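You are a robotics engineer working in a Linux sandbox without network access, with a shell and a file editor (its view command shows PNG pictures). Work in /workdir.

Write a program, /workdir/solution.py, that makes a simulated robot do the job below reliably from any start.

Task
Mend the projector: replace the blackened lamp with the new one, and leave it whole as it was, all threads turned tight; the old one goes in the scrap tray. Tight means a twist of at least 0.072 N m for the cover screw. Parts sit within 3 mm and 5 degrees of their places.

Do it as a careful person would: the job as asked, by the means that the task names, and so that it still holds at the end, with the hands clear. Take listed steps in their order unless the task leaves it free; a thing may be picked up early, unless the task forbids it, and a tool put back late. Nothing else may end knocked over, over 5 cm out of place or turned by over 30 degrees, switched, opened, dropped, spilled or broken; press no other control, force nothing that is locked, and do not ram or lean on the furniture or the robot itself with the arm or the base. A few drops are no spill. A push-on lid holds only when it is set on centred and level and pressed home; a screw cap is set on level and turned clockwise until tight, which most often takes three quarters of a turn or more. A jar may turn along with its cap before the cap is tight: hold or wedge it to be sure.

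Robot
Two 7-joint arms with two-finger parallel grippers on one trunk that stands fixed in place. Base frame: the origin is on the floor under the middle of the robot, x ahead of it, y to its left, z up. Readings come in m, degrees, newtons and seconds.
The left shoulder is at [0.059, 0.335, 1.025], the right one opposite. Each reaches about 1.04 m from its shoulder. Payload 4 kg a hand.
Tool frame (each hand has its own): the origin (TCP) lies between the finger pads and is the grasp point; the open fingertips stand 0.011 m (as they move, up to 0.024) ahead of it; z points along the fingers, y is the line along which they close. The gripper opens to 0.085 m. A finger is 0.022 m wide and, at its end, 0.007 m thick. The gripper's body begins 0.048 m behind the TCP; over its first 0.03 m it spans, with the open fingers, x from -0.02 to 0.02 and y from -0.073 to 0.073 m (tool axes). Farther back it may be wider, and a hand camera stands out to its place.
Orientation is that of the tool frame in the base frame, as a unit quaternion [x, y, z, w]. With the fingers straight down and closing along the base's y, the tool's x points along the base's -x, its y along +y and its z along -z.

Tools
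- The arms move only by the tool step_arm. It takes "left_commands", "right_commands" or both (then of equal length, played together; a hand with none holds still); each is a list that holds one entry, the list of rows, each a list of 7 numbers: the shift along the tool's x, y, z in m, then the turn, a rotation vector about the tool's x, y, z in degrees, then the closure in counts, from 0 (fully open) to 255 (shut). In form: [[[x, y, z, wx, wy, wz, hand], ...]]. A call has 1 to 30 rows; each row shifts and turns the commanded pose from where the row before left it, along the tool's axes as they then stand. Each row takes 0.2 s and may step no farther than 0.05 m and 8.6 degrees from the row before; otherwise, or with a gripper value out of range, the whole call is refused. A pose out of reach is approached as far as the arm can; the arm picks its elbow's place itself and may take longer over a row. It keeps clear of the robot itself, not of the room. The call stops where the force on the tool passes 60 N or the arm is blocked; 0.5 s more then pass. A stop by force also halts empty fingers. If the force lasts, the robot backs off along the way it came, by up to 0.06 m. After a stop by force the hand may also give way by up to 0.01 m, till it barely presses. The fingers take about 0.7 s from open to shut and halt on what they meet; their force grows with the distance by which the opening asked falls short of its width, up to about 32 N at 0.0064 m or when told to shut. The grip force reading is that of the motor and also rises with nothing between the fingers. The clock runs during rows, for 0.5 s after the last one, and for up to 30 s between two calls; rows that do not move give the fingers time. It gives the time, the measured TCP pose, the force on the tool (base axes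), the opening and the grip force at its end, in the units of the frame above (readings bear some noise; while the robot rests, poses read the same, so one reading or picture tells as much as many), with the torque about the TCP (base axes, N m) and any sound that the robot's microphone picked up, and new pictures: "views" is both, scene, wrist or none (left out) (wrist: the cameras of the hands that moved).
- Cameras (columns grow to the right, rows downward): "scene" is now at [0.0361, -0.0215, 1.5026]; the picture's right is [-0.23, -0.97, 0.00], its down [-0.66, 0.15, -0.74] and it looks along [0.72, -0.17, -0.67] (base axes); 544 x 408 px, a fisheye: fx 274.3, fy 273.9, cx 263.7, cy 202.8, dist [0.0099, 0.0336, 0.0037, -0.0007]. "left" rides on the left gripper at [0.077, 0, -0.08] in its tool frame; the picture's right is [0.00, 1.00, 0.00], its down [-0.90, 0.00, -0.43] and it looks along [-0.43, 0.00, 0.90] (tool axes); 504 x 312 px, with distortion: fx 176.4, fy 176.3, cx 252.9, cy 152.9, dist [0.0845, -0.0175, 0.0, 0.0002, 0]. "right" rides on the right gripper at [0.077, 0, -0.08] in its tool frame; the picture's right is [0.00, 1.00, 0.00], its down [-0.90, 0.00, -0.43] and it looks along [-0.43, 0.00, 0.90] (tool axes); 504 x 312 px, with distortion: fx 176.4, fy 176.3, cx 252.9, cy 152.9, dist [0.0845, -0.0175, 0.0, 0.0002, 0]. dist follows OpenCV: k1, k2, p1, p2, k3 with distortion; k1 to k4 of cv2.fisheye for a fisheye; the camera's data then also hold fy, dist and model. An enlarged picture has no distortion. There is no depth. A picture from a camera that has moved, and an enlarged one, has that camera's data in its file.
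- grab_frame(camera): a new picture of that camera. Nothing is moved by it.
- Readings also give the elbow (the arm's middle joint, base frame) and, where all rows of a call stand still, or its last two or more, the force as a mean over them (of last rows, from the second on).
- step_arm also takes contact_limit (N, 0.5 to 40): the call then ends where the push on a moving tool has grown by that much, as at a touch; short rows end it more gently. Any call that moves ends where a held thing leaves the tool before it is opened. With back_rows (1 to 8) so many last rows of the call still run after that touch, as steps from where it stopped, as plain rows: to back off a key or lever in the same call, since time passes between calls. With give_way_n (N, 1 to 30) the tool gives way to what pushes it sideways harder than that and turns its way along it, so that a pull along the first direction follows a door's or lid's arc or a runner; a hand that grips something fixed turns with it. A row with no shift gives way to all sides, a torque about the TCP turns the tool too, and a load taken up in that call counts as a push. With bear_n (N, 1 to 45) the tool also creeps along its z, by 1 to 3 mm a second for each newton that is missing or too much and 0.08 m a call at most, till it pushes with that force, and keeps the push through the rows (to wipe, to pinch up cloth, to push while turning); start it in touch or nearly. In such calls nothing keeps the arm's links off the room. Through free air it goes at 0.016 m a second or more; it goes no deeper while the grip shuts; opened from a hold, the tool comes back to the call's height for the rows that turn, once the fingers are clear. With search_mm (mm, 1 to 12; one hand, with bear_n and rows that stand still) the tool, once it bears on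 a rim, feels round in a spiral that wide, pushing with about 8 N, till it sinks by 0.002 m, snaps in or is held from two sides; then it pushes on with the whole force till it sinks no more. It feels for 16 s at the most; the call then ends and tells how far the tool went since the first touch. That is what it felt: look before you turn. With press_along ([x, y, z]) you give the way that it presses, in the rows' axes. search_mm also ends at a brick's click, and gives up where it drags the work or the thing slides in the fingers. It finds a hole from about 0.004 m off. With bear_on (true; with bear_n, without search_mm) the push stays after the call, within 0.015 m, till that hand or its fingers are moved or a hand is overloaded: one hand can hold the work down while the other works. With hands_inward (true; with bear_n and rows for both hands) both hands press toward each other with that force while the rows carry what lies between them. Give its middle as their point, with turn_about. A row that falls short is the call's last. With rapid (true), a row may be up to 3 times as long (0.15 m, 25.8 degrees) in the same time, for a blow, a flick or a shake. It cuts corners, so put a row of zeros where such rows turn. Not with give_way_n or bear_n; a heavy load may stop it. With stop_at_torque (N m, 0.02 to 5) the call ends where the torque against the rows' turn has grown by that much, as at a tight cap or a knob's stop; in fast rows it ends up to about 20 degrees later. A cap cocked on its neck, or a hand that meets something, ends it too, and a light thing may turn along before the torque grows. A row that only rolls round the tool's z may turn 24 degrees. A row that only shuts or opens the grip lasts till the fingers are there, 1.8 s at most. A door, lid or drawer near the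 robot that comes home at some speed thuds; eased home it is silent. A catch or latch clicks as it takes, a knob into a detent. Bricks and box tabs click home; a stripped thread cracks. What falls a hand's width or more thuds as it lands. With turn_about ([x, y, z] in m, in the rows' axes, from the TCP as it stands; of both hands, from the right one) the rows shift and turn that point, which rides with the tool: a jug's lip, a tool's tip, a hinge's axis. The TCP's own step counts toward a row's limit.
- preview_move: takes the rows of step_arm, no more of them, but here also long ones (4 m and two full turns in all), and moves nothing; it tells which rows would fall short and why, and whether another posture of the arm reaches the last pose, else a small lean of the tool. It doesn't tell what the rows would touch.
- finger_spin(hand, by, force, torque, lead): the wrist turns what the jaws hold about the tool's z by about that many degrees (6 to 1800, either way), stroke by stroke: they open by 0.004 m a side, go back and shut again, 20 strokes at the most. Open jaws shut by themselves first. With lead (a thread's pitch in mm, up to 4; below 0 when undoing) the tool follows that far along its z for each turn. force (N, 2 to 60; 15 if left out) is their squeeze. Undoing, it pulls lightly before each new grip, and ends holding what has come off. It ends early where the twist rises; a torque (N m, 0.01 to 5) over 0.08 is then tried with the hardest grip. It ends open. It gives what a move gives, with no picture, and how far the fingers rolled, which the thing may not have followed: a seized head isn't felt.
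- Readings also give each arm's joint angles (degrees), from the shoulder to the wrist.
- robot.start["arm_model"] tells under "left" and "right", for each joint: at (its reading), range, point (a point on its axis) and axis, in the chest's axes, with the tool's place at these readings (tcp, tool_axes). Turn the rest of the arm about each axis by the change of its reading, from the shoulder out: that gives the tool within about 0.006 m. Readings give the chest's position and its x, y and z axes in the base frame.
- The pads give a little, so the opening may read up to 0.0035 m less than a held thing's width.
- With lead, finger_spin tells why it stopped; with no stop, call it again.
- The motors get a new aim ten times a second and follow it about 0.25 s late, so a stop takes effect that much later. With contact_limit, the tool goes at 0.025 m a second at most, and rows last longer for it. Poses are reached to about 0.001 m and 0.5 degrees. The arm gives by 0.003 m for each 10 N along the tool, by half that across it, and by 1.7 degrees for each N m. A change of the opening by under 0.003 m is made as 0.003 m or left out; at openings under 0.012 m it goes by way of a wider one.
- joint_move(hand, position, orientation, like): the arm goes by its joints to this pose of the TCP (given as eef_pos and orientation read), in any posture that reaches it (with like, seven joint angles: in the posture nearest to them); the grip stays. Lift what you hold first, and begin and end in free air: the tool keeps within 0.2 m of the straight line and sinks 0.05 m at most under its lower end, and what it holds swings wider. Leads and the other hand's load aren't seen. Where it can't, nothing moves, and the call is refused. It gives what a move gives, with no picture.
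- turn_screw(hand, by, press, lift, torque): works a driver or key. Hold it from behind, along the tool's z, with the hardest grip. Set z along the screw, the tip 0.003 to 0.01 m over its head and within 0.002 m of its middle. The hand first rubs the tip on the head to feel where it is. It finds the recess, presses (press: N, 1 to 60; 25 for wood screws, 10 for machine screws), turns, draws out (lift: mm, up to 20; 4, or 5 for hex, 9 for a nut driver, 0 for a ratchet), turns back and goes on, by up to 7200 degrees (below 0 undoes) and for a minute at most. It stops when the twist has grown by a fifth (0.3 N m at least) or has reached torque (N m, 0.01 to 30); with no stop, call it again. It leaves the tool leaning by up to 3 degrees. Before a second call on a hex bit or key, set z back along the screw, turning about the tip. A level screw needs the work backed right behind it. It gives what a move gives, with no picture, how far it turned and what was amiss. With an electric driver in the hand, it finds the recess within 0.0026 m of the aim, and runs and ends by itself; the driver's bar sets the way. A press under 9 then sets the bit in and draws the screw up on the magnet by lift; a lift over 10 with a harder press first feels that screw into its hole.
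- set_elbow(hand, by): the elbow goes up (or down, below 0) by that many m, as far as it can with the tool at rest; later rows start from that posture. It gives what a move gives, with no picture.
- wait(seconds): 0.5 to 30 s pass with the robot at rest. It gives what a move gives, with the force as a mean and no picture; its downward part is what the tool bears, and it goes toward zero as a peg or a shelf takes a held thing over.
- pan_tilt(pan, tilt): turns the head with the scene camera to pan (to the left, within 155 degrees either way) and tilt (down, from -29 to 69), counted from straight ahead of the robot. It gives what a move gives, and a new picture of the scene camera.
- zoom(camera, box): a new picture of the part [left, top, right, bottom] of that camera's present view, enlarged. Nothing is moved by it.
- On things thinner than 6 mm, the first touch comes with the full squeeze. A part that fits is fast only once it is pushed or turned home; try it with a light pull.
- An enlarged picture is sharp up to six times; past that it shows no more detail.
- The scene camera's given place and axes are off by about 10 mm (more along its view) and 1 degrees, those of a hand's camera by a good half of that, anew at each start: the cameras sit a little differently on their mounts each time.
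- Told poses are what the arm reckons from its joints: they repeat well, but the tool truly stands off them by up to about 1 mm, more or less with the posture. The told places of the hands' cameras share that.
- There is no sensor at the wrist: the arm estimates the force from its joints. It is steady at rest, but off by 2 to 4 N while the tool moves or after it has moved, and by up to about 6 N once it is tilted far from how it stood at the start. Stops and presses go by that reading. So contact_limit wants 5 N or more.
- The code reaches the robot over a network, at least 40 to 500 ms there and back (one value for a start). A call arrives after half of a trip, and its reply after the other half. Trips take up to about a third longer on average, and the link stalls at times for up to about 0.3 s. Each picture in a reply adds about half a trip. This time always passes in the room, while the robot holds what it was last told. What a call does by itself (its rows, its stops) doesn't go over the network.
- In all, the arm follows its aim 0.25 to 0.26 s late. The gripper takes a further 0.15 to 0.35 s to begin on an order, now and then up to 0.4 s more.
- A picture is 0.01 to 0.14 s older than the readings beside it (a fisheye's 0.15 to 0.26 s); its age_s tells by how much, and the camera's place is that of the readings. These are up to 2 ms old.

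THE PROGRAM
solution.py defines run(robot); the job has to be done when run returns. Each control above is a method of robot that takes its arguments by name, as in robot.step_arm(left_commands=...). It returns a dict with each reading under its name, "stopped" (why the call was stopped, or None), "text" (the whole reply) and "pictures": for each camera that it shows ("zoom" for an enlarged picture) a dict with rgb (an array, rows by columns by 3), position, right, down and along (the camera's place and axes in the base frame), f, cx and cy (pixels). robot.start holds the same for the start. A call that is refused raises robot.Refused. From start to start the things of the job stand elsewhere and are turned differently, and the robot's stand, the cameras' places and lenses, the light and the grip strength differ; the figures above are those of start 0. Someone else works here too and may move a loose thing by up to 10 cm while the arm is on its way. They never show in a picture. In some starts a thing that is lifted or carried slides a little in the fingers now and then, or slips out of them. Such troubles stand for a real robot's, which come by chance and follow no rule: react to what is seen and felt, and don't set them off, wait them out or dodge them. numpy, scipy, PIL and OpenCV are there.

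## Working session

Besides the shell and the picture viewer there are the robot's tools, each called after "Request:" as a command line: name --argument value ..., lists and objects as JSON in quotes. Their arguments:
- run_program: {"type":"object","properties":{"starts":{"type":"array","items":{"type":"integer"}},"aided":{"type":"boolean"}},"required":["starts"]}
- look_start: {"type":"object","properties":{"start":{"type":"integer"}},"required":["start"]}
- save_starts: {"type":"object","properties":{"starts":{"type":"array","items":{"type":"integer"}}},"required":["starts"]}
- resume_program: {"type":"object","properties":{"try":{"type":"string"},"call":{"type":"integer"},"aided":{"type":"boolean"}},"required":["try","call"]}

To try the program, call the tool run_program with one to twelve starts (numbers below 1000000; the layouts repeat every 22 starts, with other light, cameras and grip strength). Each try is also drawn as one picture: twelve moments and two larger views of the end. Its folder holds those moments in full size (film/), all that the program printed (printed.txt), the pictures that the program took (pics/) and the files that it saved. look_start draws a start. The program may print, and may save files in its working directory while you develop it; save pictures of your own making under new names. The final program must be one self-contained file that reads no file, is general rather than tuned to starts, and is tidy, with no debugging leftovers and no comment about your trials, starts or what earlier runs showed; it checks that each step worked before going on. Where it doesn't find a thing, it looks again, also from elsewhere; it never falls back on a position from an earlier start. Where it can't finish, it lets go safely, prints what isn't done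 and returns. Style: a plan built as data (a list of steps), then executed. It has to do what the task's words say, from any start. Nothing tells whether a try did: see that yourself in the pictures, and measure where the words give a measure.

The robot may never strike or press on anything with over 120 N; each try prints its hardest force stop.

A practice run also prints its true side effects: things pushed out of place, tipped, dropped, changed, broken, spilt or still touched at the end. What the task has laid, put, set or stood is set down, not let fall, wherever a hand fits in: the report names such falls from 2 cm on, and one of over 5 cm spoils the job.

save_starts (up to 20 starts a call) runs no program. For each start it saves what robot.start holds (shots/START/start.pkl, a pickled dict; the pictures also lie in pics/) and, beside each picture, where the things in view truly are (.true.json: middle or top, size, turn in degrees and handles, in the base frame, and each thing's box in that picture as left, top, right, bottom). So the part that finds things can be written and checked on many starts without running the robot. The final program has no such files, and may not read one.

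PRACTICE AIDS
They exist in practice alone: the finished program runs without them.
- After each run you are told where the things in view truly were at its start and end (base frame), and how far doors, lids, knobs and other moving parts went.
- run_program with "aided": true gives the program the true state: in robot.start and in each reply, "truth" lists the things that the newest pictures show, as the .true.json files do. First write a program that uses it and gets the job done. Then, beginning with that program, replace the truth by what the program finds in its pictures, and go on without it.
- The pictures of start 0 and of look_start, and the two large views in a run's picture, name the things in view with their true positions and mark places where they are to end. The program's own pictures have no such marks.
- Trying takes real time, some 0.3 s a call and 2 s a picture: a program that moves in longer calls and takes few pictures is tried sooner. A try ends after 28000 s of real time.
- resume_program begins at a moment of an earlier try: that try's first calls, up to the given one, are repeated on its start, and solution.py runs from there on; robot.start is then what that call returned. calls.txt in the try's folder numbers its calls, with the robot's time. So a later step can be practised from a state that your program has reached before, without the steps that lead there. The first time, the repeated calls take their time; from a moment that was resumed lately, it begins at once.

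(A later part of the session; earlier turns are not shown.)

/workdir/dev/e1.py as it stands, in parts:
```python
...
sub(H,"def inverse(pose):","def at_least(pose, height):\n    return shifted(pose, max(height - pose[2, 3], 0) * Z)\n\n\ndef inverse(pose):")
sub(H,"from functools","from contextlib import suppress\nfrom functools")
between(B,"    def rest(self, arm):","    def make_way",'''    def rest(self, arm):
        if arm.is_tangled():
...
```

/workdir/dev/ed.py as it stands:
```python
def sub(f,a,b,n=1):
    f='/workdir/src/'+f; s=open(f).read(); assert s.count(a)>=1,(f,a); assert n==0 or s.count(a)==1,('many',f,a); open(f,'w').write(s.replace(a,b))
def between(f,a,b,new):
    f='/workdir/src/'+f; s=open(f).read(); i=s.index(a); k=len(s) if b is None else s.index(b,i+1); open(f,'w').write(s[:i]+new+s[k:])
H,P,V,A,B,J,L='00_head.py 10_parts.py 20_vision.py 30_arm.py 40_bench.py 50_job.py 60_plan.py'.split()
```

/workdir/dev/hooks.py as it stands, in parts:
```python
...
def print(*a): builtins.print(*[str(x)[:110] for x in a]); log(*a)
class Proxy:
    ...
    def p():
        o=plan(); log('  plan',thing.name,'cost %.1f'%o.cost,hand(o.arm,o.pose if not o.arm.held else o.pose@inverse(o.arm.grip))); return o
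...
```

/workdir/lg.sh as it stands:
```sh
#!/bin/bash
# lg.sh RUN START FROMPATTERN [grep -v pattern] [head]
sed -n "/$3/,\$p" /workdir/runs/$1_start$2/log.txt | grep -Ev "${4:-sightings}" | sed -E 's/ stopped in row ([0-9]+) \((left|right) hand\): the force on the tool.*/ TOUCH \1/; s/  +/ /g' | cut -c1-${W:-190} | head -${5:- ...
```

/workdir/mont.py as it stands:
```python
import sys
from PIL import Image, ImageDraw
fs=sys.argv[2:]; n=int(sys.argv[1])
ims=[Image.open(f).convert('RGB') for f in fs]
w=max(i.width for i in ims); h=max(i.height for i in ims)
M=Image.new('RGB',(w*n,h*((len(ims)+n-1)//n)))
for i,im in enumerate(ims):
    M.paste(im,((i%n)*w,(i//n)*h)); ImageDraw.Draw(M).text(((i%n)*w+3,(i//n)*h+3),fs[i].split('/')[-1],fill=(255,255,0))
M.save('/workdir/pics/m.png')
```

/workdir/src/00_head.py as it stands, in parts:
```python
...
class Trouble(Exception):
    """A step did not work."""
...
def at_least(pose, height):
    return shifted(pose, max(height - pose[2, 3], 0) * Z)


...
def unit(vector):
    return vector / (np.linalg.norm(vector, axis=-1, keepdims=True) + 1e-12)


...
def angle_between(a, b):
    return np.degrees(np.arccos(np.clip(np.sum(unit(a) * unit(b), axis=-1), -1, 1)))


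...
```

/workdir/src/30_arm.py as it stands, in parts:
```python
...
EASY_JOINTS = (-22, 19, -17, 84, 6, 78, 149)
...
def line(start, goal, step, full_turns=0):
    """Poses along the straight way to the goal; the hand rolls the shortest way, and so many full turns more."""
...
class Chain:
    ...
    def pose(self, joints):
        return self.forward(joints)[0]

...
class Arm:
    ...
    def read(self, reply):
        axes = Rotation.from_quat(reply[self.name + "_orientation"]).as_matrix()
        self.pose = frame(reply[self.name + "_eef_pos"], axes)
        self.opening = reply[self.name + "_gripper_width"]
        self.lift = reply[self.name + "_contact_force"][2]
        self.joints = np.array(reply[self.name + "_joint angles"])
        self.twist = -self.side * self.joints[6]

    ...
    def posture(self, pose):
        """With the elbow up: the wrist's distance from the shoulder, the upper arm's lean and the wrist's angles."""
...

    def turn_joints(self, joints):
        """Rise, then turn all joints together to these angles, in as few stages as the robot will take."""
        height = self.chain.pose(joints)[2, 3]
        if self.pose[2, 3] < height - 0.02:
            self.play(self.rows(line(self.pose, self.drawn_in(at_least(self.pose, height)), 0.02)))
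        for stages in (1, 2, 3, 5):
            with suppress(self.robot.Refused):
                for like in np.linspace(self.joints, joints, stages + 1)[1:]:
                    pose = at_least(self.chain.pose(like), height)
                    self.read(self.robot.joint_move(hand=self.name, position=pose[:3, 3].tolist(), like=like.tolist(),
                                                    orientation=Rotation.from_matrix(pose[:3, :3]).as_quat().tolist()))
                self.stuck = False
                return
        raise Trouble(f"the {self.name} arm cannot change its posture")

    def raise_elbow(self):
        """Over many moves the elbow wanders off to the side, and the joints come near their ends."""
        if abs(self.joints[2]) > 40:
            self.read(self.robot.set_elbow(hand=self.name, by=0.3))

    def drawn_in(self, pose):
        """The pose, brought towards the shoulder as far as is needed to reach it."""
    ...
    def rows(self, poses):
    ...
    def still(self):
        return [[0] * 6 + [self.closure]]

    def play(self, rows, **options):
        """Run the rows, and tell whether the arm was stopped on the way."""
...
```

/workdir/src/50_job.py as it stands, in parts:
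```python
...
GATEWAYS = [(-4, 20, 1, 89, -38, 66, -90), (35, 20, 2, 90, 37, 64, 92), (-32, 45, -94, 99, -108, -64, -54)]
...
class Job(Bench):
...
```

```bash
cd /workdir; for s in 0 5 19 21 18; do echo == $s; grep -E "swing |TROUBLE|REFUSED|JOINT|bear_n" runs/044_start$s/log.txt | sed -E 's/  +/ /g; s/ F \[.* j / j /' | cut -c1-200 | head -16; done
```

```text
== 0
 125 c85 swing right 0 radial 26 gate 2 merit 50 entry 2 start -14 angle 55 w 0.0356 tilt 69
 129 c86 REFUSED joint_move it found no way there; nothing moved
 129 c86 REFUSED joint_move it found no way there; nothing moved
 134 c87 JOINT_MOVE [9.0, 51.1, -6.9, 48.5, -46.2, 50.9, -80.7]
 134 c87 REFUSED joint_move it found no way there; nothing moved
 136 c88 JOINT_MOVE [1.3, 49.7, -23.1, 58.2, -58.5, 28.7, -76.0]
 138 c89 JOINT_MOVE [-6.5, 48.0, -39.7, 68.6, -73.3, 5.9, -68.8]
 140 c90 JOINT_MOVE [-14.9, 46.4, -56.6, 79.0, -84.1, -16.0, -65.1]
 142 c91 JOINT_MOVE [-23.3, 44.8, -74.2, 88.9, -97.7, -39.1, -58.8]
 144 c92 JOINT_MOVE [-32.3, 42.9, -91.6, 99.1, -110.2, -61.3, -52.9]
 166 c104 right 28 {'bear_n': 4.7} [0.6516, -0.0329, 0.9644] j [22, 55, -47, 98, -65, -87, -131] 
 172 c105 right 23 {'bear_n': 4.7} [0.6542, -0.046, 0.9634] j [-23, 54, -57, 116, 1, -34, -134] 
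 180 c111 swing right 1 radial 33 gate 2 merit 50 entry 8 start -14 angle 55 w 0.0356 tilt 68
 186 c113 JOINT_MOVE [-32.2, 42.8, -91.5, 99.0, -110.3, -61.2, -53.1]
 208 c125 right 28 {'bear_n': 5.4} [0.6111, 0.0342, 0.9644] j [31, 58, -49, 92, -68, -95, -130] 
 214 c126 right 23 {'bear_n': 5.4} [0.6148, 0.0206, 0.9634] j [-11, 53, -56, 119, -9, -44, -132] 
== 5
 108 c85 swing right 0 radial 25 gate 2 merit 49 entry 0 start -32 angle 55 w 0.0357 tilt 79
 112 c86 REFUSED joint_move it found no way there; nothing moved
 112 c86 REFUSED joint_move it found no way there; nothing moved
 116 c87 JOINT_MOVE [2.8, 50.9, -17.8, 46.4, -43.7, 51.1, -87.4]
 116 c87 REFUSED joint_move it found no way there; nothing moved
 118 c88 JOINT_MOVE [-3.5, 49.4, -31.4, 56.9, -58.2, 28.6, -80.1]
 120 c89 JOINT_MOVE [-11.0, 48.5, -47.9, 67.3, -70.1, 5.3, -73.4]
 122 c90 JOINT_MOVE [-17.4, 46.3, -61.2, 77.8, -84.1, -16.4, -67.2]
 124 c91 JOINT_MOVE [-24.5, 44.4, -76.0, 88.6, -97.0, -38.8, -60.5]
 126 c92 JOINT_MOVE [-32.2, 42.9, -91.6, 99.0, -110.2, -61.4, -52.8]
 147 c104 right 28 {'bear_n': 3.3} [0.6356, -0.0554, 0.9628] j [34, 61, -36, 86, -74, -102, -138] 
 152 c105 right 23 {'bear_n': 3.3} [0.6343, -0.0684, 0.962] j [3, 49, -31, 129, -6, -74, -156] 
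 159 c111 swing right 1 radial 31 gate 2 merit 46 entry 57 start 58 angle 55 w 0.0357 tilt 79
 164 c113 JOINT_MOVE [-32.3, 42.7, -91.5, 99.1, -110.2, -61.1, -53.2]
 184 c125 right 28 {'bear_n': 3.7} [0.6241, 0.0017, 0.9627] j [-32, 100, -97, 112, -38, -29, -45] 
 189 c126 right 23 {'bear_n': 3.7} [0.6366, 0.0004, 0.9617] j [-7, 81, -48, 35, -30, 91, -75] 
== 19
 137 c85 swing right 0 radial 27 gate 2 merit 50 entry 3 start -43 angle 55 w 0.0356 tilt 63
 142 c86 REFUSED joint_move it found no way there; nothing moved
 148 c87 JOINT_MOVE [-1.2, 49.4, -33.8, 60.8, -55.3, 23.8, -78.8]
 148 c87 REFUSED joint_move it found no way there; nothing moved
 151 c88 JOINT_MOVE [-10.4, 46.9, -51.0, 73.4, -72.0, -3.7, -73.1]
 154 c89 JOINT_MOVE [-21.4, 45.0, -71.6, 86.4, -92.0, -32.4, -62.0]
 156 c90 JOINT_MOVE [-32.4, 42.8, -91.6, 99.2, -110.1, -61.0, -52.9]
 181 c102 right 28 {'bear_n': 5.9} [0.5663, -0.0544, 0.967] j [38, 54, -37, 82, -96, -101, -139] 
 186 c103 right 23 {'bear_n': 5.9} [0.5624, -0.0683, 0.9661] j [10, 36, -42, 131, -44, -64, -149] 
 194 c109 swing right 1 radial 34 gate 2 merit 49 entry 10 start 47 angle 55 w 0.0347 tilt 62
 200 c111 JOINT_MOVE [-32.1, 42.9, -91.6, 98.8, -110.3, -61.4, -52.9]
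 224 c123 right 28 {'bear_n': 7.1} [0.5687, 0.0052, 0.9678] j [-22, 53, -69, 122, -25, -31, -112] 
 229 c124 right 23 {'bear_n': 7.1} [0.5792, 0.0029, 0.9669] j [-20, 68, -64, 72, -6, 58, -91] 
 243 c131 REFUSED joint_move it found no way there; nothing moved
 243 c131 REFUSED joint_move it found no way there; nothing moved
 252 c132 JOINT_MOVE [-7.8, 31.5, -52.6, 88.8, -68.1, -18.1, -3.9]
== 21
 7 c1 JOINT_MOVE [-22.1, 19.0, -16.9, 84.1, 5.7, 77.9, 149.4]
 167 c121 swing right 0 radial 30 gate 2 merit 39 entry 6 start -18 angle 43 w 0.0356 tilt 79
 171 c122 REFUSED joint_move it found no way there; nothing moved
 171 c122 REFUSED joint_move it found no way there; nothing moved
 175 c123 JOINT_MOVE [10.0, 50.5, -12.2, 47.3, -48.5, 51.4, -88.6]
 175 c123 REFUSED joint_move it found no way there; nothing moved
 177 c124 JOINT_MOVE [1.9, 49.3, -27.7, 57.5, -61.1, 28.9, -81.5]
 178 c125 JOINT_MOVE [-7.0, 48.4, -45.1, 68.1, -74.7, 5.4, -71.8]
 180 c126 JOINT_MOVE [-14.7, 46.2, -59.3, 78.4, -85.3, -16.6, -67.9]
 182 c127 JOINT_MOVE [-23.3, 44.7, -75.3, 88.6, -98.2, -39.0, -60.4]
 184 c128 JOINT_MOVE [-32.4, 43.0, -91.8, 99.0, -110.3, -61.4, -52.8]
 204 c139 right 28 {'bear_n': 4.4} [0.695, 0.0439, 0.9642] j [33, 68, -43, 75, -56, -96, -126] 
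 208 c140 right 18 {'bear_n': 4.4} [0.6952, 0.0339, 0.9639] j [6, 58, -43, 109, -13, -64, -140] 
 216 c146 swing right 1 radial 36 gate 2 merit 35 entry 36 start 58 angle 44 w 0.0356 tilt 79
 221 c148 JOINT_MOVE [-32.4, 42.7, -91.5, 99.0, -110.4, -61.0, -53.0]
 242 c160 right 28 {'bear_n': 7.1} [0.6815, 0.1059, 0.9624] j [-16, 84, -78, 95, -2, -20, -97] 
== 18
 7 c1 JOINT_MOVE [-21.4, 18.8, -16.1, 84.1, 5.8, 77.9, 149.2]
 244 c157 swing left 0 radial -27 gate 2 merit 50 entry -2 start -11 angle 54 w 0.036 tilt 63
 249 c158 REFUSED joint_move it found no way there; nothing moved
 249 c158 REFUSED joint_move it found no way there; nothing moved
 249 c158 REFUSED joint_move it found no way there; nothing moved
 253 c159 JOINT_MOVE [11.2, 54.1, -40.5, 35.6, -15.7, 62.3, 31.1]
 256 c160 JOINT_MOVE [0.5, 51.8, -53.3, 51.9, -40.2, 30.4, 10.9]
 259 c161 JOINT_MOVE [-10.1, 49.1, -65.7, 67.4, -61.3, -0.3, -13.1]
 259 c161 REFUSED joint_move it found no way there; nothing moved
 259 c161 TROUBLE the left arm cannot change its posture ['drive_screws', 'drive', 'turn_joints']
 259 c162 REFUSED joint_move it found no way there; nothing moved
 269 c163 JOINT_MOVE [-16.4, 34.2, -41.8, 75.8, -27.7, 38.7, 68.2]
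 275 c164 JOINT_MOVE [-22.4, 18.9, -17.4, 83.9, 6.0, 78.1, 148.8]
 353 c215 swing left 0 radial -26 gate 2 merit 51 entry -2 start -11 angle 55 w 0.0347 tilt 57
 357 c216 REFUSED joint_move it found no way there; nothing moved
 357 c216 REFUSED joint_move it found no way there; nothing moved
```

```bash
cd /workdir; for s in 0 5 19 21 18 6 13; do echo == $s; grep -E "TROUBLE|REFUSED|JOINT|ELBOW" runs/044_start$s/log.txt | sed -E 's/  +/ /g; s/ F \[.* j / j /; s/REFUSED joint_move it found no way there; nothing moved/R/; s/JOINT_MOVE//; s/\.[0-9]//g; s/^ *[0-9]+ c[0-9]+//' | cut -c1-100 | head -34 | tr '\n' ';' ; echo; done
```

```text
== 0
 R; R;  [9, 51, -6, 48, -46, 50, -80]; R;  [1, 49, -23, 58, -58, 28, -76];  [-6, 48, -39, 68, -73, 5, -68];  [-14, 46, -56, 79, -84, -16, -65];  [-23, 44, -74, 88, -97, -39, -58];  [-32, 42, -91, 99, -110, -61, -52];  [-32, 42, -91, 99, -110, -61, -53]; R; R; R;  [-0, 37, -53, 79, -86, -36, -25]; R; TROUBLE the right arm cannot change its posture ['drive_screws', 'put_driver_back', 'carry', 'put',; R; R; R;  [-5, 34, -47, 80, -68, -14, 10]; R; TROUBLE the right arm cannot change its posture ['drive_screws', 'put_driver_back', 'carry', 'put',; R; R; R; R; TROUBLE the right arm cannot change its posture ['drive_screws', 'put_driver_back', 'carry', 'put',; R; R; R; R; TROUBLE the right arm cannot change its posture ['drive_screws', 'put_driver_back', 'carry', 'put',; R; R;
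== 5
 R; R;  [2, 50, -17, 46, -43, 51, -87]; R;  [-3, 49, -31, 56, -58, 28, -80];  [-11, 48, -47, 67, -70, 5, -73];  [-17, 46, -61, 77, -84, -16, -67];  [-24, 44, -76, 88, -97, -38, -60];  [-32, 42, -91, 99, -110, -61, -52];  [-32, 42, -91, 99, -110, -61, -53]; R; R;  [-18, 44, -64, 79, -75, -14, 42]; R; R; TROUBLE the right arm cannot change its posture ['drive_screws', 'put_driver_back', 'carry', 'put',; R; R; R; R; TROUBLE the right arm cannot change its posture ['drive_screws', 'put_driver_back', 'carry', 'put',; R; R; R; R; TROUBLE the right arm cannot change its posture ['drive_screws', 'put_driver_back', 'carry', 'put',; R; R; R; R; TROUBLE the right arm cannot change its posture ['drive_screws', 'put_driver_back', 'carry', 'put',; R; R; R;
== 19
 R;  [-1, 49, -33, 60, -55, 23, -78]; R;  [-10, 46, -51, 73, -72, -3, -73];  [-21, 45, -71, 86, -92, -32, -62];  [-32, 42, -91, 99, -110, -61, -52];  [-32, 42, -91, 98, -110, -61, -52]; R; R;  [-7, 31, -52, 88, -68, -18, -3]; R; R; TROUBLE the right arm cannot change its posture ['drive_screws', 'put_driver_back', 'carry', 'put',; R; R; R; R; TROUBLE the right arm cannot change its posture ['drive_screws', 'put_driver_back', 'carry', 'put',; R; R; R; R; TROUBLE the right arm cannot change its posture ['drive_screws', 'put_driver_back', 'carry', 'put',; R; R; R; R; TROUBLE the right arm cannot change its posture ['drive_screws', 'put_driver_back', 'carry', 'put',; R; R; R; R; R; R;
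== 21
  [-22, 19, -16, 84, 5, 77, 149]; ELBOW [42, 64, 54, 45, -42, 85, -93] [34, 59, 28, 45, -19, 80, -102] None; R; R;  [10, 50, -12, 47, -48, 51, -88]; R;  [1, 49, -27, 57, -61, 28, -81];  [-7, 48, -45, 68, -74, 5, -71];  [-14, 46, -59, 78, -85, -16, -67];  [-23, 44, -75, 88, -98, -39, -60];  [-32, 43, -91, 99, -110, -61, -52];  [-32, 42, -91, 99, -110, -61, -53]; R; R; R;  [-1, 50, -66, 66, -82, -36, 4]; R; TROUBLE the right arm cannot change its posture ['drive_screws', 'put_driver_back', 'carry', 'put',; R; R; R;  [-5, 44, -56, 69, -65, -13, 33]; R; TROUBLE the right arm cannot change its posture ['drive_screws', 'put_driver_back', 'carry', 'put',; R; R; R;  [-8, 39, -49, 72, -48, 4, 54];  [-11, 34, -40, 75, -35, 22, 78];  [-15, 29, -32, 77, -22, 41, 102];  [-19, 24, -27, 81, -6, 59, 124];  [-22, 19, -17, 83, 6, 78, 148]; R; R;
== 18
  [-21, 18, -16, 84, 5, 77, 149]; R; R; R;  [11, 54, -40, 35, -15, 62, 31];  [0, 51, -53, 51, -40, 30, 10];  [-10, 49, -65, 67, -61, -0, -13]; R; TROUBLE the left arm cannot change its posture ['drive_screws', 'drive', 'turn_joints']; R;  [-16, 34, -41, 75, -27, 38, 68];  [-22, 18, -17, 83, 6, 78, 148]; R; R; R;  [11, 54, -28, 35, -30, 60, 35];  [0, 51, -45, 51, -49, 29, 12];  [-9, 48, -59, 67, -68, -0, -11]; R; TROUBLE the left arm cannot change its posture ['drive_screws', 'drive', 'turn_joints']; R; R; R;  [-12, 42, -51, 70, -52, 15, 19];  [-15, 37, -43, 73, -36, 30, 51];  [-17, 30, -34, 77, -22, 46, 83];  [-20, 25, -27, 80, -8, 62, 116];  [-23, 19, -18, 83, 6, 78, 148]; R; R; R;  [11, 53, -30, 36, -28, 59, 34];  [0, 51, -45, 51, -49, 28, 12];  [-10, 49, -61, 67, -66, -1, -12];
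== 6
 R; R;  [10, 50, -5, 48, -54, 51, -86]; R;  [1, 49, -22, 57, -65, 28, -80];  [-6, 48, -40, 68, -78, 5, -71];  [-14, 46, -56, 78, -88, -16, -66];  [-23, 44, -74, 88, -99, -39, -59];  [-32, 42, -91, 99, -110, -61, -53];  [-32, 42, -91, 98, -110, -61, -52]; R; R; R;  [0, 47, -62, 66, -87, -34, 5]; R; TROUBLE the right arm cannot change its posture ['drive_screws', 'put_driver_back', 'carry', 'put',; R; R; R;  [-4, 42, -54, 69, -69, -12, 35]; R; TROUBLE the right arm cannot change its posture ['drive_screws', 'put_driver_back', 'carry', 'put',; R; R; R;  [-8, 37, -47, 72, -49, 5, 53];  [-12, 33, -40, 75, -36, 23, 78];  [-15, 28, -32, 78, -23, 41, 103];  [-19, 23, -26, 81, -8, 59, 125];  [-22, 19, -17, 83, 6, 78, 148]; ELBOW [33, 56, 46, 44, -37, 90, 16] [23, 52, 15, 43, -12, 85, 5] None; ELBOW [37, 60, 61, 38, -50, 97, -68] [28, 54, 23, 37, -18, 89, -78] None; TROUBLE the cover does not go into its seat ['fit_part', 'carry', 'put', 'push_home']; ELBOW [5, 43, -42, 72, 34, 66, -34] [17, 37, -16, 73, 14, 61, -21] None;
== 13
  [-21, 19, -16, 84, 5, 78, 149]; R; R;  [12, 50, -9, 47, -48, 52, -90]; R;  [3, 49, -24, 57, -61, 30, -82];  [-5, 48, -43, 68, -74, 5, -72];  [-13, 46, -58, 78, -85, -15, -69];  [-22, 44, -75, 88, -97, -39, -60];  [-32, 42, -91, 99, -110, -61, -53];  [-32, 42, -91, 98, -110, -61, -52]; R; R; R;  [2, 47, -57, 60, -91, -34, 9]; R; TROUBLE the right arm cannot change its posture ['drive_screws', 'put_driver_back', 'carry', 'put',; R; R; R;  [-2, 41, -49, 65, -73, -11, 37]; R; TROUBLE the right arm cannot change its posture ['drive_screws', 'put_driver_back', 'carry', 'put',; R; R; R;  [-7, 37, -44, 68, -50, 5, 54];  [-11, 33, -37, 72, -40, 23, 81];  [-14, 28, -31, 76, -24, 41, 103];  [-18, 23, -24, 80, -9, 59, 126];  [-22, 19, -18, 83, 6, 78, 148]; TROUBLE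 the screw does not come up ['undo_screw']; TROUBLE the screw does not come up ['undo_screw']; TROUBLE the screw does not come up ['undo_screw'];
```

```bash
cd /workdir; cat > dev/z6.py <<'EOF'
exec(open('/workdir/dev/tour.py').read())
job=Job(Fake); E=np.array(EASY_JOINTS); G=np.array(GATEWAYS[2])
def show(tag,side,q,goal,stages):
    c=job.arms[side].chain; q=np.array(q,float); t=q+(goal-q)/stages; h=c.pose(goal)[2,3]
    Ps=[c.pose(x) for x in np.linspace(q,t,21)]; p=np.array([P[:3,3] for P in Ps]); d=unit(p[-1]-p[0]); dev=np.linalg.norm(np.cross(p-p[0],d),axis=1).max()
    print(tag,'to',t.round(0),'p',p[0].round(2),p[-1].round(2),'dev %.3f'%dev,'sink %.3f'%(min(p[0,2],p[-1,2])-p[:,2].min()),'tilt',[round(angle_between(Ps[i][:3,2],-Z)) for i in(0,10,20)],'raised %.3f'%max(h-p[-1,2],0),'xz %.2f'%Ps[-1][2,0],'reach %.2f'%job.arms[side].posture(Ps[-1]).reach)
show('R',1,[-5,34,-47,80,-68,-14,10],E,5)
show('R',1,[-18,44,-64,79,-75,-14,42],E,5)
show('R',1,[-7.8,31.5,-52.6,88.8,-68.1,-18.1,-3.9],E,5)
show('R',0,[-10.1,49.1,-65.7,67.4,-61.3,-0.3,-13.1],G,2)
show('R',1,[9.0,51.1,-6.9,48.5,-46.2,50.9,-80.7],G,2)
show('R',1,[-0,37,-53,79,-86,-36,-25],E,3)
show('R',1,[-5,44,-56,69,-65,-13,33],E,3)
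show('ok',1,[-5,44,-56,69,-65,-13,33],E,5)
show('ok',1,[-0,37,-53,79,-86,-36,-25],E,5)
show('ok',1,[-4,42,-54,69,-69,-12,35],E,5)
show('ok',1,[9.0,51.1,-6.9,48.5,-46.2,50.9,-80.7],G,5)
show('ok',1,[-1.2,49.4,-33.8,60.8,-55.3,23.8,-78.8],G,3)
show('ok',1,[-10.4,46.9,-51.0,73.4,-72.0,-3.7,-73.1],G,2)
show('ok',0,[-10.1,49.1,-65.7,67.4,-61.3,-0.3,-13.1],E,2)
show('ok',1,[-6.5,48.0,-39.7,68.6,-73.3,5.9,-68.8],G,3)
EOF
python3 dev/z6.py
```

```text
R to [ -8.  31. -41.  81. -53.   4.  38.] p [ 0.78 -0.    1.23] [ 0.76 -0.01  1.23] dev 0.006 sink 0.000 tilt [76, 77, 75] raised 0.000 xz 0.77 reach 0.56
R to [-19.  39. -55.  80. -59.   4.  63.] p [ 0.8  -0.04  1.21] [ 0.77 -0.03  1.22] dev 0.008 sink 0.000 tilt [75, 78, 77] raised 0.000 xz 0.86 reach 0.56
R to [-11.  29. -45.  88. -53.   1.  27.] p [0.72 0.01 1.2 ] [ 0.72 -0.    1.2 ] dev 0.007 sink 0.000 tilt [72, 73, 72] raised 0.000 xz 0.63 reach 0.53
R to [-21.  47. -80.  83. -85. -32. -34.] p [ 0.79 -0.07  1.29] [0.75 0.04 1.19] dev 0.016 sink 0.000 tilt [88, 80, 67] raised 0.000 xz -0.86 reach 0.55
R to [-12.  48. -50.  74. -77.  -7. -67.] p [0.8  0.02 1.06] [ 0.84 -0.05  1.13] dev 0.043 sink 0.000 tilt [55, 73, 72] raised 0.000 xz -0.95 reach 0.59
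R to [ -7.  31. -41.  81. -55.   2.  33.] p [ 0.76 -0.    1.18] [ 0.76 -0.01  1.23] dev 0.017 sink 0.000 tilt [66, 76, 75] raised 0.000 xz 0.71 reach 0.56
R to [-11.  36. -43.  74. -41.  17.  72.] p [0.82 0.03 1.26] [0.76 0.   1.22] dev 0.015 sink 0.000 tilt [82, 81, 73] raised 0.000 xz 0.95 reach 0.59
ok to [ -8.  39. -48.  72. -51.   5.  56.] p [0.82 0.03 1.26] [0.78 0.03 1.25] dev 0.008 sink 0.000 tilt [82, 82, 80] raised 0.000 xz 0.90 reach 0.60
ok to [ -4.  33. -46.  80. -68. -13.  10.] p [ 0.76 -0.    1.18] [ 0.77 -0.    1.24] dev 0.005 sink 0.000 tilt [66, 73, 77] raised 0.000 xz 0.19 reach 0.57
ok to [ -8.  37. -47.  72. -54.   6.  58.] p [0.81 0.04 1.27] [0.78 0.03 1.27] dev 0.007 sink 0.000 tilt [82, 83, 80] raised 0.000 xz 0.90 reach 0.60
ok to [  1.  50. -24.  59. -59.  28. -75.] p [0.8  0.02 1.06] [0.84 0.02 1.12] dev 0.007 sink 0.000 tilt [55, 64, 71] raised 0.000 xz -0.90 reach 0.64
ok to [-11.  48. -54.  74. -73.  -5. -71.] p [0.82 0.05 1.15] [ 0.83 -0.02  1.16] dev 0.014 sink 0.000 tilt [74, 77, 75] raised 0.000 xz -0.97 reach 0.59
ok to [-21.  46. -72.  86. -90. -34. -64.] p [ 0.83 -0.02  1.16] [ 0.75 -0.08  1.11] dev 0.010 sink 0.000 tilt [75, 68, 58] raised 0.000 xz -0.85 reach 0.54
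ok to [-16.  34. -41.  76. -28.  39.  68.] p [ 0.79 -0.07  1.29] [0.69 0.04 1.14] dev 0.023 sink 0.000 tilt [88, 78, 56] raised 0.000 xz 0.83 reach 0.58
ok to [-15.  47. -58.  79. -85. -17. -64.] p [ 0.86 -0.02  1.14] [ 0.82 -0.07  1.12] dev 0.007 sink 0.000 tilt [75, 72, 66] raised 0.000 xz -0.91 reach 0.57
```

```bash
cd /workdir; cat > dev/e3.py <<'EOF'
import sys; sys.path.insert(0,'/workdir/dev')
from ed import *
between(A,"    def turn_joints(","    def raise_elbow",'''    def joint_move(self, pose, like):
        """Go to the pose by the joints, and tell whether the robot found a way."""
        try:
            self.read(self.robot.joint_move(hand=self.name, position=pose[:3, 3].tolist(), like=like.tolist(),
                                            orientation=Rotation.from_matrix(pose[:3, :3]).as_quat().tolist()))
        except self.robot.Refused:
            return False
        return True

    def turn_joints(self, joints):
        """Rise, then turn all joints together to these angles: at one go, or else in short stages."""
        joints, goal = np.array(joints), self.chain.pose(joints)
        if self.pose[2, 3] < goal[2, 3] - 0.02:
            self.play(self.rows(line(self.pose, self.drawn_in(at_least(self.pose, goal[2, 3])), 0.02)))
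        if not self.joint_move(goal, joints):
            for stages_left in range(8, 0, -1):
                like = self.joints + (joints - self.joints) / stages_left
                pose = at_least(self.chain.pose(like), goal[2, 3])
                if not self.joint_move(pose, like):
                    self.play(self.rows(line(self.pose, pose, 0.01)) + self.still())
        self.stuck = abs(self.joints - joints).max() > 25
        if self.stuck:
            raise Trouble(f"the {self.name} arm cannot change its posture")

''')
sub(H,"from contextlib import suppress\n","")
EOF
python3 dev/e3.py; W=200 ./lg.sh 044 1 'STEP 6' 'sightings|bear_n' 40
```

```text
 530 c280 STEP 6 take the cover off real 617
 537 c284 spots v040 [[0.23, 0.74], [0.25, 0.79], [0.2, 0.78], [0.53, 0.85], [0.65, 0.69], [0.57, 0.81], [0.61, 0.74], [0.28, 0.75], [0.68, 0.65], [0.27, 0.7], [0.39, 0.9], [0.56, 0.76]]
 537 c284 plan projector cost 0.7 left [0.5618 0.3878 0.8696] tilt 0 posture [ 0.529 36.546 54.216 110.718]
 548 c288 ELBOW [20.6, 35.7, 46.5, 83.4, -26.2, 71.9, -88.2] [10.8, 32.1, 28.5, 83.1, -15.5, 68.6, -97.2] None
 548 c289 examine left projector v041 score 0.96 [0.5622 0.3872 0.8075] d 0.23 err [-0. -1.9 0.3] yaw -62.8/-63.0 tilt 0.0/0
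 564 c299 taken cover w 0.0539 g 31.7 j [10.5, 32.4, 28.6, 82.5, -16.1, 69.3, -96.9]
 564 c300 grip cover v042 sc 0.97 moved [-0.3 -0. 0.2] turn [-0. -0.2 -0. ] w 0.0539 new err [ 1.3 -0.9 0.4] yaw -63.2/-63.0 tilt 0.5/0
 573 c305 grip cover v043 sc 0.98 moved [0.1 0.1 4.8] turn [-0.1 0. -0.2] w 0.0539 new err [ 0.4 -0.6 0. ] yaw -63.1/-63.0 tilt 0.2/0
 589 c312 left 30 {'contact_limit': 6} [0.2295, 0.7366, 0.8126] F [2.5, 0.5, 1.8] T -0.02 w 0.0539 g 32.0 j [-47, 38, 31, 107, -28, 42, -24] TOUCH 26
 595 c317 examine left cover v044 score 0.98 [0.2294 0.7365 0.7454] d 0.24 err [ 0.4 -0.5 0.2] yaw -63.1/-63.0 tilt 0.0/0
 595 c317 STEP 7 take the heat shield off real 677
 606 c322 spots v045 [[0.65, 0.69], [0.62, 0.73], [0.52, 0.86], [0.58, 0.8], [0.68, 0.65], [0.53, 0.81], [0.57, 0.75], [0.48, 0.83], [0.73, 0.52], [0.75, 0.23], [0.58, 0.7], [0.31, 0.82]]
 606 c322 plan projector cost 1.3 left [0.5618 0.388 0.874 ] tilt 5 posture [ 0.521 35.293 52.287 -75.314]
 611 c325 examine left projector v046 score 0.91 [0.5625 0.388 0.8099] d 0.24 err [-0.4 -1.4 2.7] yaw -62.0/-63.0 tilt 0.0/0
 624 c333 taken heat shield w 0.0387 g 31.7 j [-12.4, 29.5, -4.0, 83.3, -3.2, 65.6, 72.1]
 624 c334 grip heat shield v047 sc 0.61 moved [-0.9 -0.4 2.4] turn [-0.1 0. 0.2] w 0.0387 new err [0.1 0. 0.7] yaw -62.1/-63.0 tilt 0.1/0
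 627 c336 left 10 {} [0.646, 0.6758, 0.9915] F [2.0, 0.3, 0.1] T 0.02 w 0.0 g 26.1 j [-30, 56, 11, 28, -13, 93, 39] stopped in row 9 (left hand): the held thing left the tool; the comman heard: thud
 627 c336 TROUBLE the heat shield slipped out of the fingers ['set_aside', 'carry', 'put', 'go', 'travel', 'move', 'play']
 630 c338 STEP 7 take the heat shield off real 701
 634 c341 examine left heat shield v048 score 0.60 [0.5498 0.3895 0.8077] d 0.29 err [ -83.2 -248.5 67.7] yaw -62.0/-57.0 tilt 0.0/0
 634 c342 examine left heat shield v049 score 0.62 [0.5634 0.3878 0.7464] d 0.35 err [ -69.6 -250.2 6.4] yaw 0.0/-57.0 tilt 0.0/0
 634 c343 examine left heat shield v050 score 0.59 [0.5502 0.3893 0.8075] d 0.29 err [ -82.8 -248.7 67.5] yaw -62.0/-57.0 tilt 0.0/0
 634 c344 examine left heat shield v051 score 0.71 [0.5631 0.388 0.7467] d 0.35 err [ -69.9 -250. 6.7] yaw 0.0/-57.0 tilt 0.0/0
 642 c348 spots v052 [[0.49, 0.88], [0.61, 0.76], [0.53, 0.85], [0.58, 0.8], [0.73, 0.5], [0.46, 0.84], [0.53, 0.8], [0.56, 0.75], [0.7, 0.61], [0.58, 0.71], [0.75, 0.22], [0.3, 0.86]]
 642 c348 TROUBLE no hand can take the heat shield to its place ['set_aside', 'carry', 'take', 'ap', 'approach', 'p', 'plan', 'cheapest']
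 642 c348 STEP 7 take the heat shield off real 711
 644 c350 spots v053 [[0.49, 0.88], [0.61, 0.76], [0.53, 0.85], [0.58, 0.8], [0.73, 0.5], [0.46, 0.84], [0.53, 0.8], [0.56, 0.75], [0.7, 0.61], [0.58, 0.71], [0.75, 0.22], [0.3, 0.86]]
 644 c350 TROUBLE no hand can take the heat shield to its place ['set_aside', 'carry', 'take', 'ap', 'approach', 'p', 'plan', 'cheapest']
 644 c350 STEP 7 take the heat shield off real 714
 646 c352 spots v054 [[0.49, 0.88], [0.61, 0.76], [0.53, 0.85], [0.58, 0.8], [0.73, 0.5], [0.46, 0.84], [0.53, 0.8], [0.56, 0.75], [0.7, 0.61], [0.58, 0.71], [0.75, 0.22], [0.3, 0.86]]
 646 c352 TROUBLE no hand can take the heat shield to its place ['set_aside', 'carry', 'take', 'ap', 'approach', 'p', 'plan', 'cheapest']
 646 c352 Could not take the heat shield off: no hand can take the heat shield to its place.
 646 c352 Not done: take the heat shield off; put the blackened lamp in the scrap tray; fit the new lamp; put the heat shield back; put the cover back; run the first screw in; run the second screw in;
 646 c352 END real 717
```

```bash
cd /workdir; W=200 ./lg.sh 044 2 'STEP 2' 'sightings' 14; echo; W=170 ./lg.sh 044 20 'STEP 3' 'sightings|slots' 24
```

```text
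 88 c61 STEP 2 stand the new lamp within reach real 176
 95 c65 spots v016 [[0.61, -0.23], [0.66, -0.23], [0.59, -0.18]]
 95 c65 plan new lamp cost 15.3 right [ 0.8023 -0.0496 0.7675] tilt 50 posture [ 0.583 64.234 22.575 -126.367]
 103 c68 examine right new lamp v017 score 0.83 [ 0.8138 -0.0487 0.753 ] d 0.21 err [-0.7 0.4 1. ] yaw 0.3/-90.0 tilt 90.0/90
 115 c76 TROUBLE the fingers did not get the new lamp ['stand_ready', 'move_to_free_spot', 'carry', 'take']
 122 c80 STEP 2 stand the new lamp within reach real 196
 128 c83 spots v018 [[0.61, -0.23], [0.66, -0.23], [0.59, -0.18]]
 128 c83 plan new lamp cost 15.4 right [ 0.8025 -0.0488 0.7675] tilt 50 posture [ 0.584 64.295 22.652 -125.968]
 136 c86 examine right new lamp v019 score 0.26 [ 0.8364 -0.0218 0.7532] d 0.21 err [ -0.8 112.1 0.2] yaw -12.5/90.0 tilt 90.0/90
 146 c90 ELBOW [-21.8, 67.3, -53.7, 63.0, 19.6, 41.0, 51.0] [-4.6, 56.7, -8.3, 64.0, -40.1, 45.8, 86.1] None
 146 c91 examine right new lamp v020 score 0.36 [ 0.8698 -0.0213 0.7533] d 0.27 err [-15.1 139.1 0.3] yaw 134.3/90.0 tilt 90.0/90
 146 c92 examine right new lamp v021 score 0.60 [0.878 0.0205 0.7535] d 0.30 err [ -9.7 143.3 0.5] yaw -142.9/90.0 tilt 90.0/90
 146 c92 TROUBLE no hand can take the new lamp to its place ['stand_ready', 'move_to_free_spot', 'carry', 'take', 'ap', 'approach', 'p', 'plan', 'cheapest']
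 151 c94 STEP 2 stand the new lamp within reach real 213

 239 c127 STEP 3 break the cover screws loose real 280
 239 c127 plan projector cost 1.5 right [ 0.7012 -0.1999 0.9443] tilt 10 posture [ 0.661 47.992 73.403 53.733]
 249 c131 examine right projector v026 score 0.99 [ 0.7046 -0.119 0.8064] d 0.23 err [-0.8 -0.8 -0.8] yaw -77.9/-78.0 tilt 0.0/0
 249 c132 plan projector cost 1.1 right [ 0.6561 -0.1348 0.9441] tilt 10 posture [ 0.632 43.091 67.7 47.381]
 256 c136 examine right projector v028 score 0.99 [ 0.7043 -0.1192 0.8067] d 0.23 err [-1.2 -1. -0.5] yaw -77.9/-78.0 tilt 0.0/0
 256 c137 plan screwdriver cost 0.5 right [ 0.6733 -0.2842 0.7791] tilt 20 posture [ 0.646 61.777 69.042 -118.768]
 266 c141 examine right screwdriver v030 score 0.75 [ 0.6658 -0.3607 0.7543] d 0.21 err [-1.1 1.1 -1.5] yaw 83.8/-95.0 tilt 83.5/0
 280 c149 TROUBLE the fingers did not get the screwdriver ['drive_screws', 'take_driver', 'take']
 288 c153 STEP 3 break the cover screws loose real 304
 288 c153 plan projector cost 1.3 right [ 0.6783 -0.1255 0.9444] tilt 10 posture [ 0.659 47.644 73.171 -54.411]
 292 c156 examine right projector v031 score 0.99 [ 0.7043 -0.1183 0.8068] d 0.23 err [-1.1 -0.1 -0.4] yaw -77.9/-78.0 tilt 0.0/0
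 292 c157 plan projector cost 1.0 right [ 0.6337 -0.0595 0.9446] tilt 10 posture [ 0.649 45.836 72.513 -62.153]
 298 c161 examine right projector v033 score 0.99 [ 0.7045 -0.1184 0.8063] d 0.23 err [-1.1 -0.3 -0.9] yaw -77.8/-78.0 tilt 0.0/0
 298 c162 plan screwdriver cost 0.5 right [ 0.6743 -0.283 0.7767] tilt 20 posture [ 0.648 62.162 69.103 -118.916]
 306 c166 examine right screwdriver v035 score 0.75 [ 0.6659 -0.3605 0.7544] d 0.21 err [-1. 1.3 -1.4] yaw 83.8/-95.0 tilt 83.5/0
 319 c174 TROUBLE the fingers did not get the screwdriver ['drive_screws', 'take_driver', 'take']
 327 c178 STEP 3 break the cover screws loose real 324
 327 c178 plan projector cost 1.3 right [ 0.6785 -0.1247 0.9441] tilt 10 posture [ 0.659 47.723 73.201 -54.467]
 332 c181 examine right projector v036 score 0.99 [ 0.7043 -0.1184 0.8066] d 0.23 err [-1.1 -0.3 -0.6] yaw -77.9/-78.0 tilt 0.0/0
 332 c182 plan projector cost 1.0 right [ 0.6337 -0.0597 0.9444] tilt 10 posture [ 0.648 45.824 72.465 -62.145]
 338 c186 examine right projector v038 score 0.99 [ 0.7043 -0.1187 0.8065] d 0.23 err [-1.2 -0.5 -0.7] yaw -77.9/-78.0 tilt 0.0/0
 338 c187 plan screwdriver cost 0.6 right [ 0.6743 -0.2828 0.7768] tilt 20 posture [ 0.648 62.166 69.124 -118.9 ]
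 345 c191 examine right screwdriver v040 score 0.76 [ 0.6654 -0.3604 0.7539] d 0.21 err [-0.7 1.4 -2. ] yaw 83.9/-95.0 tilt 83.5/0
 359 c199 TROUBLE the fingers did not get the screwdriver ['drive_screws', 'take_driver', 'take']
```

```bash
cd /workdir; R=runs/044_start; python3 mont.py 3 ${R}20/v030_screwdriver.jpg ${R}2/v017_newlamp.jpg ${R}2/v019_newlamp.jpg ${R}2/v021_newlamp.jpg ${R}1/v047_grip.jpg ${R}1/v051_heatshield.jpg; sed -n '142,149p' ${R}20/calls.txt | cut -c1-260; sed -n '70,80p' ${R}2/calls.txt | cut -c1-200; grep -hE "examine.*(heat shield|lamp)|grip (heat|new|black)|seat " ${R}{6,10,16}/log.txt | sed -E 's/ +/ /g' | awk '{$1="";$2="";print}' | sed -E 's/ v[0-9]+//; s/\[[^]]*\] d/d/; s/moved.*new//; s/yaw.*//' | sort | cut -c1-90
```

```text
142 268.1 s step_arm
143 269.6 s step_arm
144 272.6 s step_arm
145 273.9 s step_arm
146 275.2 s step_arm
147 276.5 s step_arm
148 277.8 s step_arm
149 280.1 s step_arm
70 106.8 s step_arm
71 109.5 s step_arm
72 110.5 s step_arm
73 111.6 s step_arm
74 112.7 s step_arm
75 113.7 s step_arm
76 115.2 s step_arm
77 116.3 s step_arm
78 118.4 s step_arm
79 120.4 s step_arm
80 122.3 s step_arm
  TROUBLE the cover does not go into its seat ['fit_part', 'carry', 'put', 'push_home']
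  examine left blackened lamp score 0.56 d 0.24 err [ 0. -0.5 -1.5] 
  examine left blackened lamp score 0.73 d 0.22 err [-0.5 1.3 -1.3] 
  examine left blackened lamp score 0.76 d 0.22 err [-0.3 0.4 0.8] 
  examine left blackened lamp score 0.86 d 0.28 err [ 1.1 -1.3 -2.2] 
  examine left blackened lamp score 0.90 d 0.27 err [ 0.8 -1. -2. ] 
  examine left heat shield score 0.11 d 0.24 err [-31. 74.5 -1.2] 
  examine left heat shield score 0.19 d 0.30 err [ 1.6 34.9 -11.5] 
  examine left heat shield score 0.33 d 0.30 err [-11.9 13.4 2.6] 
  examine left heat shield score 0.80 d 0.24 err [ 0.5 1.4 -1.2] 
  examine left heat shield score 0.82 d 0.24 err [-0.6 0.5 0.4] 
  examine left heat shield score 0.85 d 0.26 err [ 0.1 -0.6 -1.6] 
  examine left heat shield score 0.85 d 0.29 err [-0.3 1. -1.7] 
  examine left heat shield score 0.86 d 0.24 err [-0.3 0.3 -1.2] 
  examine left heat shield score 0.86 d 0.26 err [ 0.3 -0.2 -1.1] 
  examine left heat shield score 0.86 d 0.29 err [-0.3 1. -1.8] 
  examine left heat shield score 0.87 d 0.24 err [-0.4 0.1 0.5] 
  examine left heat shield score 0.87 d 0.24 err [-0.4 0.6 -1.1] 
  examine left new lamp score 0.25 d 0.24 err [-136.4 -125.4 1.2] 
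  examine left new lamp score 0.32 d 0.24 err [-136.8 -126.2 1.1] 
  examine left new lamp score 0.73 d 0.25 err [-0.5 -1.1 -0.1] 
  examine left new lamp score 0.74 d 0.23 err [ 0.3 -0.4 0.1] 
  examine left new lamp score 0.76 d 0.25 err [-0.6 -0.7 0.3] 
  examine left new lamp score 0.77 d 0.22 err [-0.3 -1.3 -0.8] 
  examine left new lamp score 0.82 d 0.22 err [-0.3 1.2 -2.8] 
  examine left new lamp score 0.82 d 0.23 err [ 0.5 -0.2 -0.7] 
  examine left new lamp score 0.84 d 0.24 err [-0.3 -0.6 -0.9] 
  examine left new lamp score 0.85 d 0.20 err [-0.2 -0.8 -0. ] 
  examine right new lamp score 0.32 d 0.24 err [-369.3 -556. 1.2] 
  examine right new lamp score 0.37 d 0.24 err [-369.8 -555.1 0.9] 
  examine right new lamp score 0.80 d 0.27 err [ 1.7 -1.6 -0.3] 
  examine right new lamp score 0.82 d 0.25 err [ 0.6 -1.1 -0.2] 
  examine right new lamp score 0.83 d 0.27 err [ 1.4 -2. 0.2] 
  examine right new lamp score 0.85 d 0.25 err [ 0.8 0.3 -3.1] 
  examine right new lamp score 0.88 d 0.24 err [ 1.1 -1.9 -0.9] 
  examine right new lamp score 0.88 d 0.25 err [ 1.6 -0.8 -0.9] 
  examine right new lamp score 0.88 d 0.25 err [ 1.6 -0.9 -1.4] 
  examine right new lamp score 0.91 d 0.24 err [ 0.7 -0.3 -1.1] 
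  grip blackened lamp sc 0.60  err [-0.5 1.1 -1.6] 
  grip blackened lamp sc 0.67  err [-0. 0.2 -1.8] 
  grip blackened lamp sc 0.74  err [-0.8 1.1 -2.3] 
  grip blackened lamp sc 0.77  err [-0.3 -0.8 0.1] 
  grip blackened lamp sc 0.78  err [-0.1 0.8 -0.1] 
  grip blackened lamp sc 0.81  err [-0.2 -0.3 -2.2] 
  grip heat shield sc 0.62  err [-0.1 -0.3 0.6] 
  grip heat shield sc 0.62  err [-0.2 0.7 -0.8] 
  grip heat shield sc 0.62  err [-0.9 -0.1 1.1] 
  grip heat shield sc 0.63  err [-0.5 -0.7 -1.4] 
  grip heat shield sc 0.67  err [ 0.4 0.2 -0.5] 
  grip heat shield sc 0.70  err [ 0.1 1.1 -0.7] 
  grip heat shield sc 0.70  err [-0.1 -1. -1.3] 
  grip heat shield sc 0.70  err [-0.4 1.1 0.6] 
  grip heat shield sc 0.75  err [ 0.4 -0.9 -1.4] 
  grip heat shield sc 0.75  err [-0.1 -0.4 -1.8] 
  grip heat shield sc 0.75  err [-0.4 -0. -0.1] 
  grip heat shield sc 0.80  err [ 0.2 0.9 -0.9] 
  grip new lamp sc 0.70  err [ 0.6 -1.4 -0.2] 
  grip new lamp sc 0.72  err [ 1.2 -1.4 -0.1] 
  grip new lamp sc 0.74  err [ 0.8 -1. -0.1] 
  grip new lamp sc 0.74  err [ 1. -0.2 -0.1] 
  grip new lamp sc 0.80  err [-0.7 -0.7 -1.3] 
  grip new lamp sc 0.80  err [-0.8 -0.8 -3.7] 
  grip new lamp sc 0.81  err [ 0.4 0.3 -1.4] 
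  grip new lamp sc 0.81  err [-0.6 -0.1 -0.7] 
  grip new lamp sc 0.83  err [ 0.8 1. -0.8] 
  grip new lamp sc 0.85  err [ 0. -0.8 -1. ] 
  grip new lamp sc 0.88  err [ 0.5 -0.8 -1. ] 
  grip new lamp sc 0.88  err [ 0.7 -0.5 -1.2] 
  seat cover [0.97 0.97 0.32] err [-0.7 0.1 0.4] 
  seat cover [0.98 0.98 0.39] err [ 0.3 0.6 -0.3] 
  seat cover [0.99 0.99 0.42] err [-0.7 -0.4 -0.8] 
  seat heat shield [0.85 0.85 0.25] err [0.3 0.1 0.6] 
  seat heat shield [0.87 0.87 0.21] err [0.6 0.6 1.9] 
  seat heat shield [0.89 0.88 0.26] err [-0.3 -0.7 -1. ] 
  seat new lamp [0.73 0.29 0.04] err [ 0.1 -0.7 -0.1] 
  seat new lamp [0.77 0.69 0.19] err [ 0.6 -0.6 0.6] 
  seat new lamp [0.83 0.45 0.18] err [0.8 0.8 0. ] 
```

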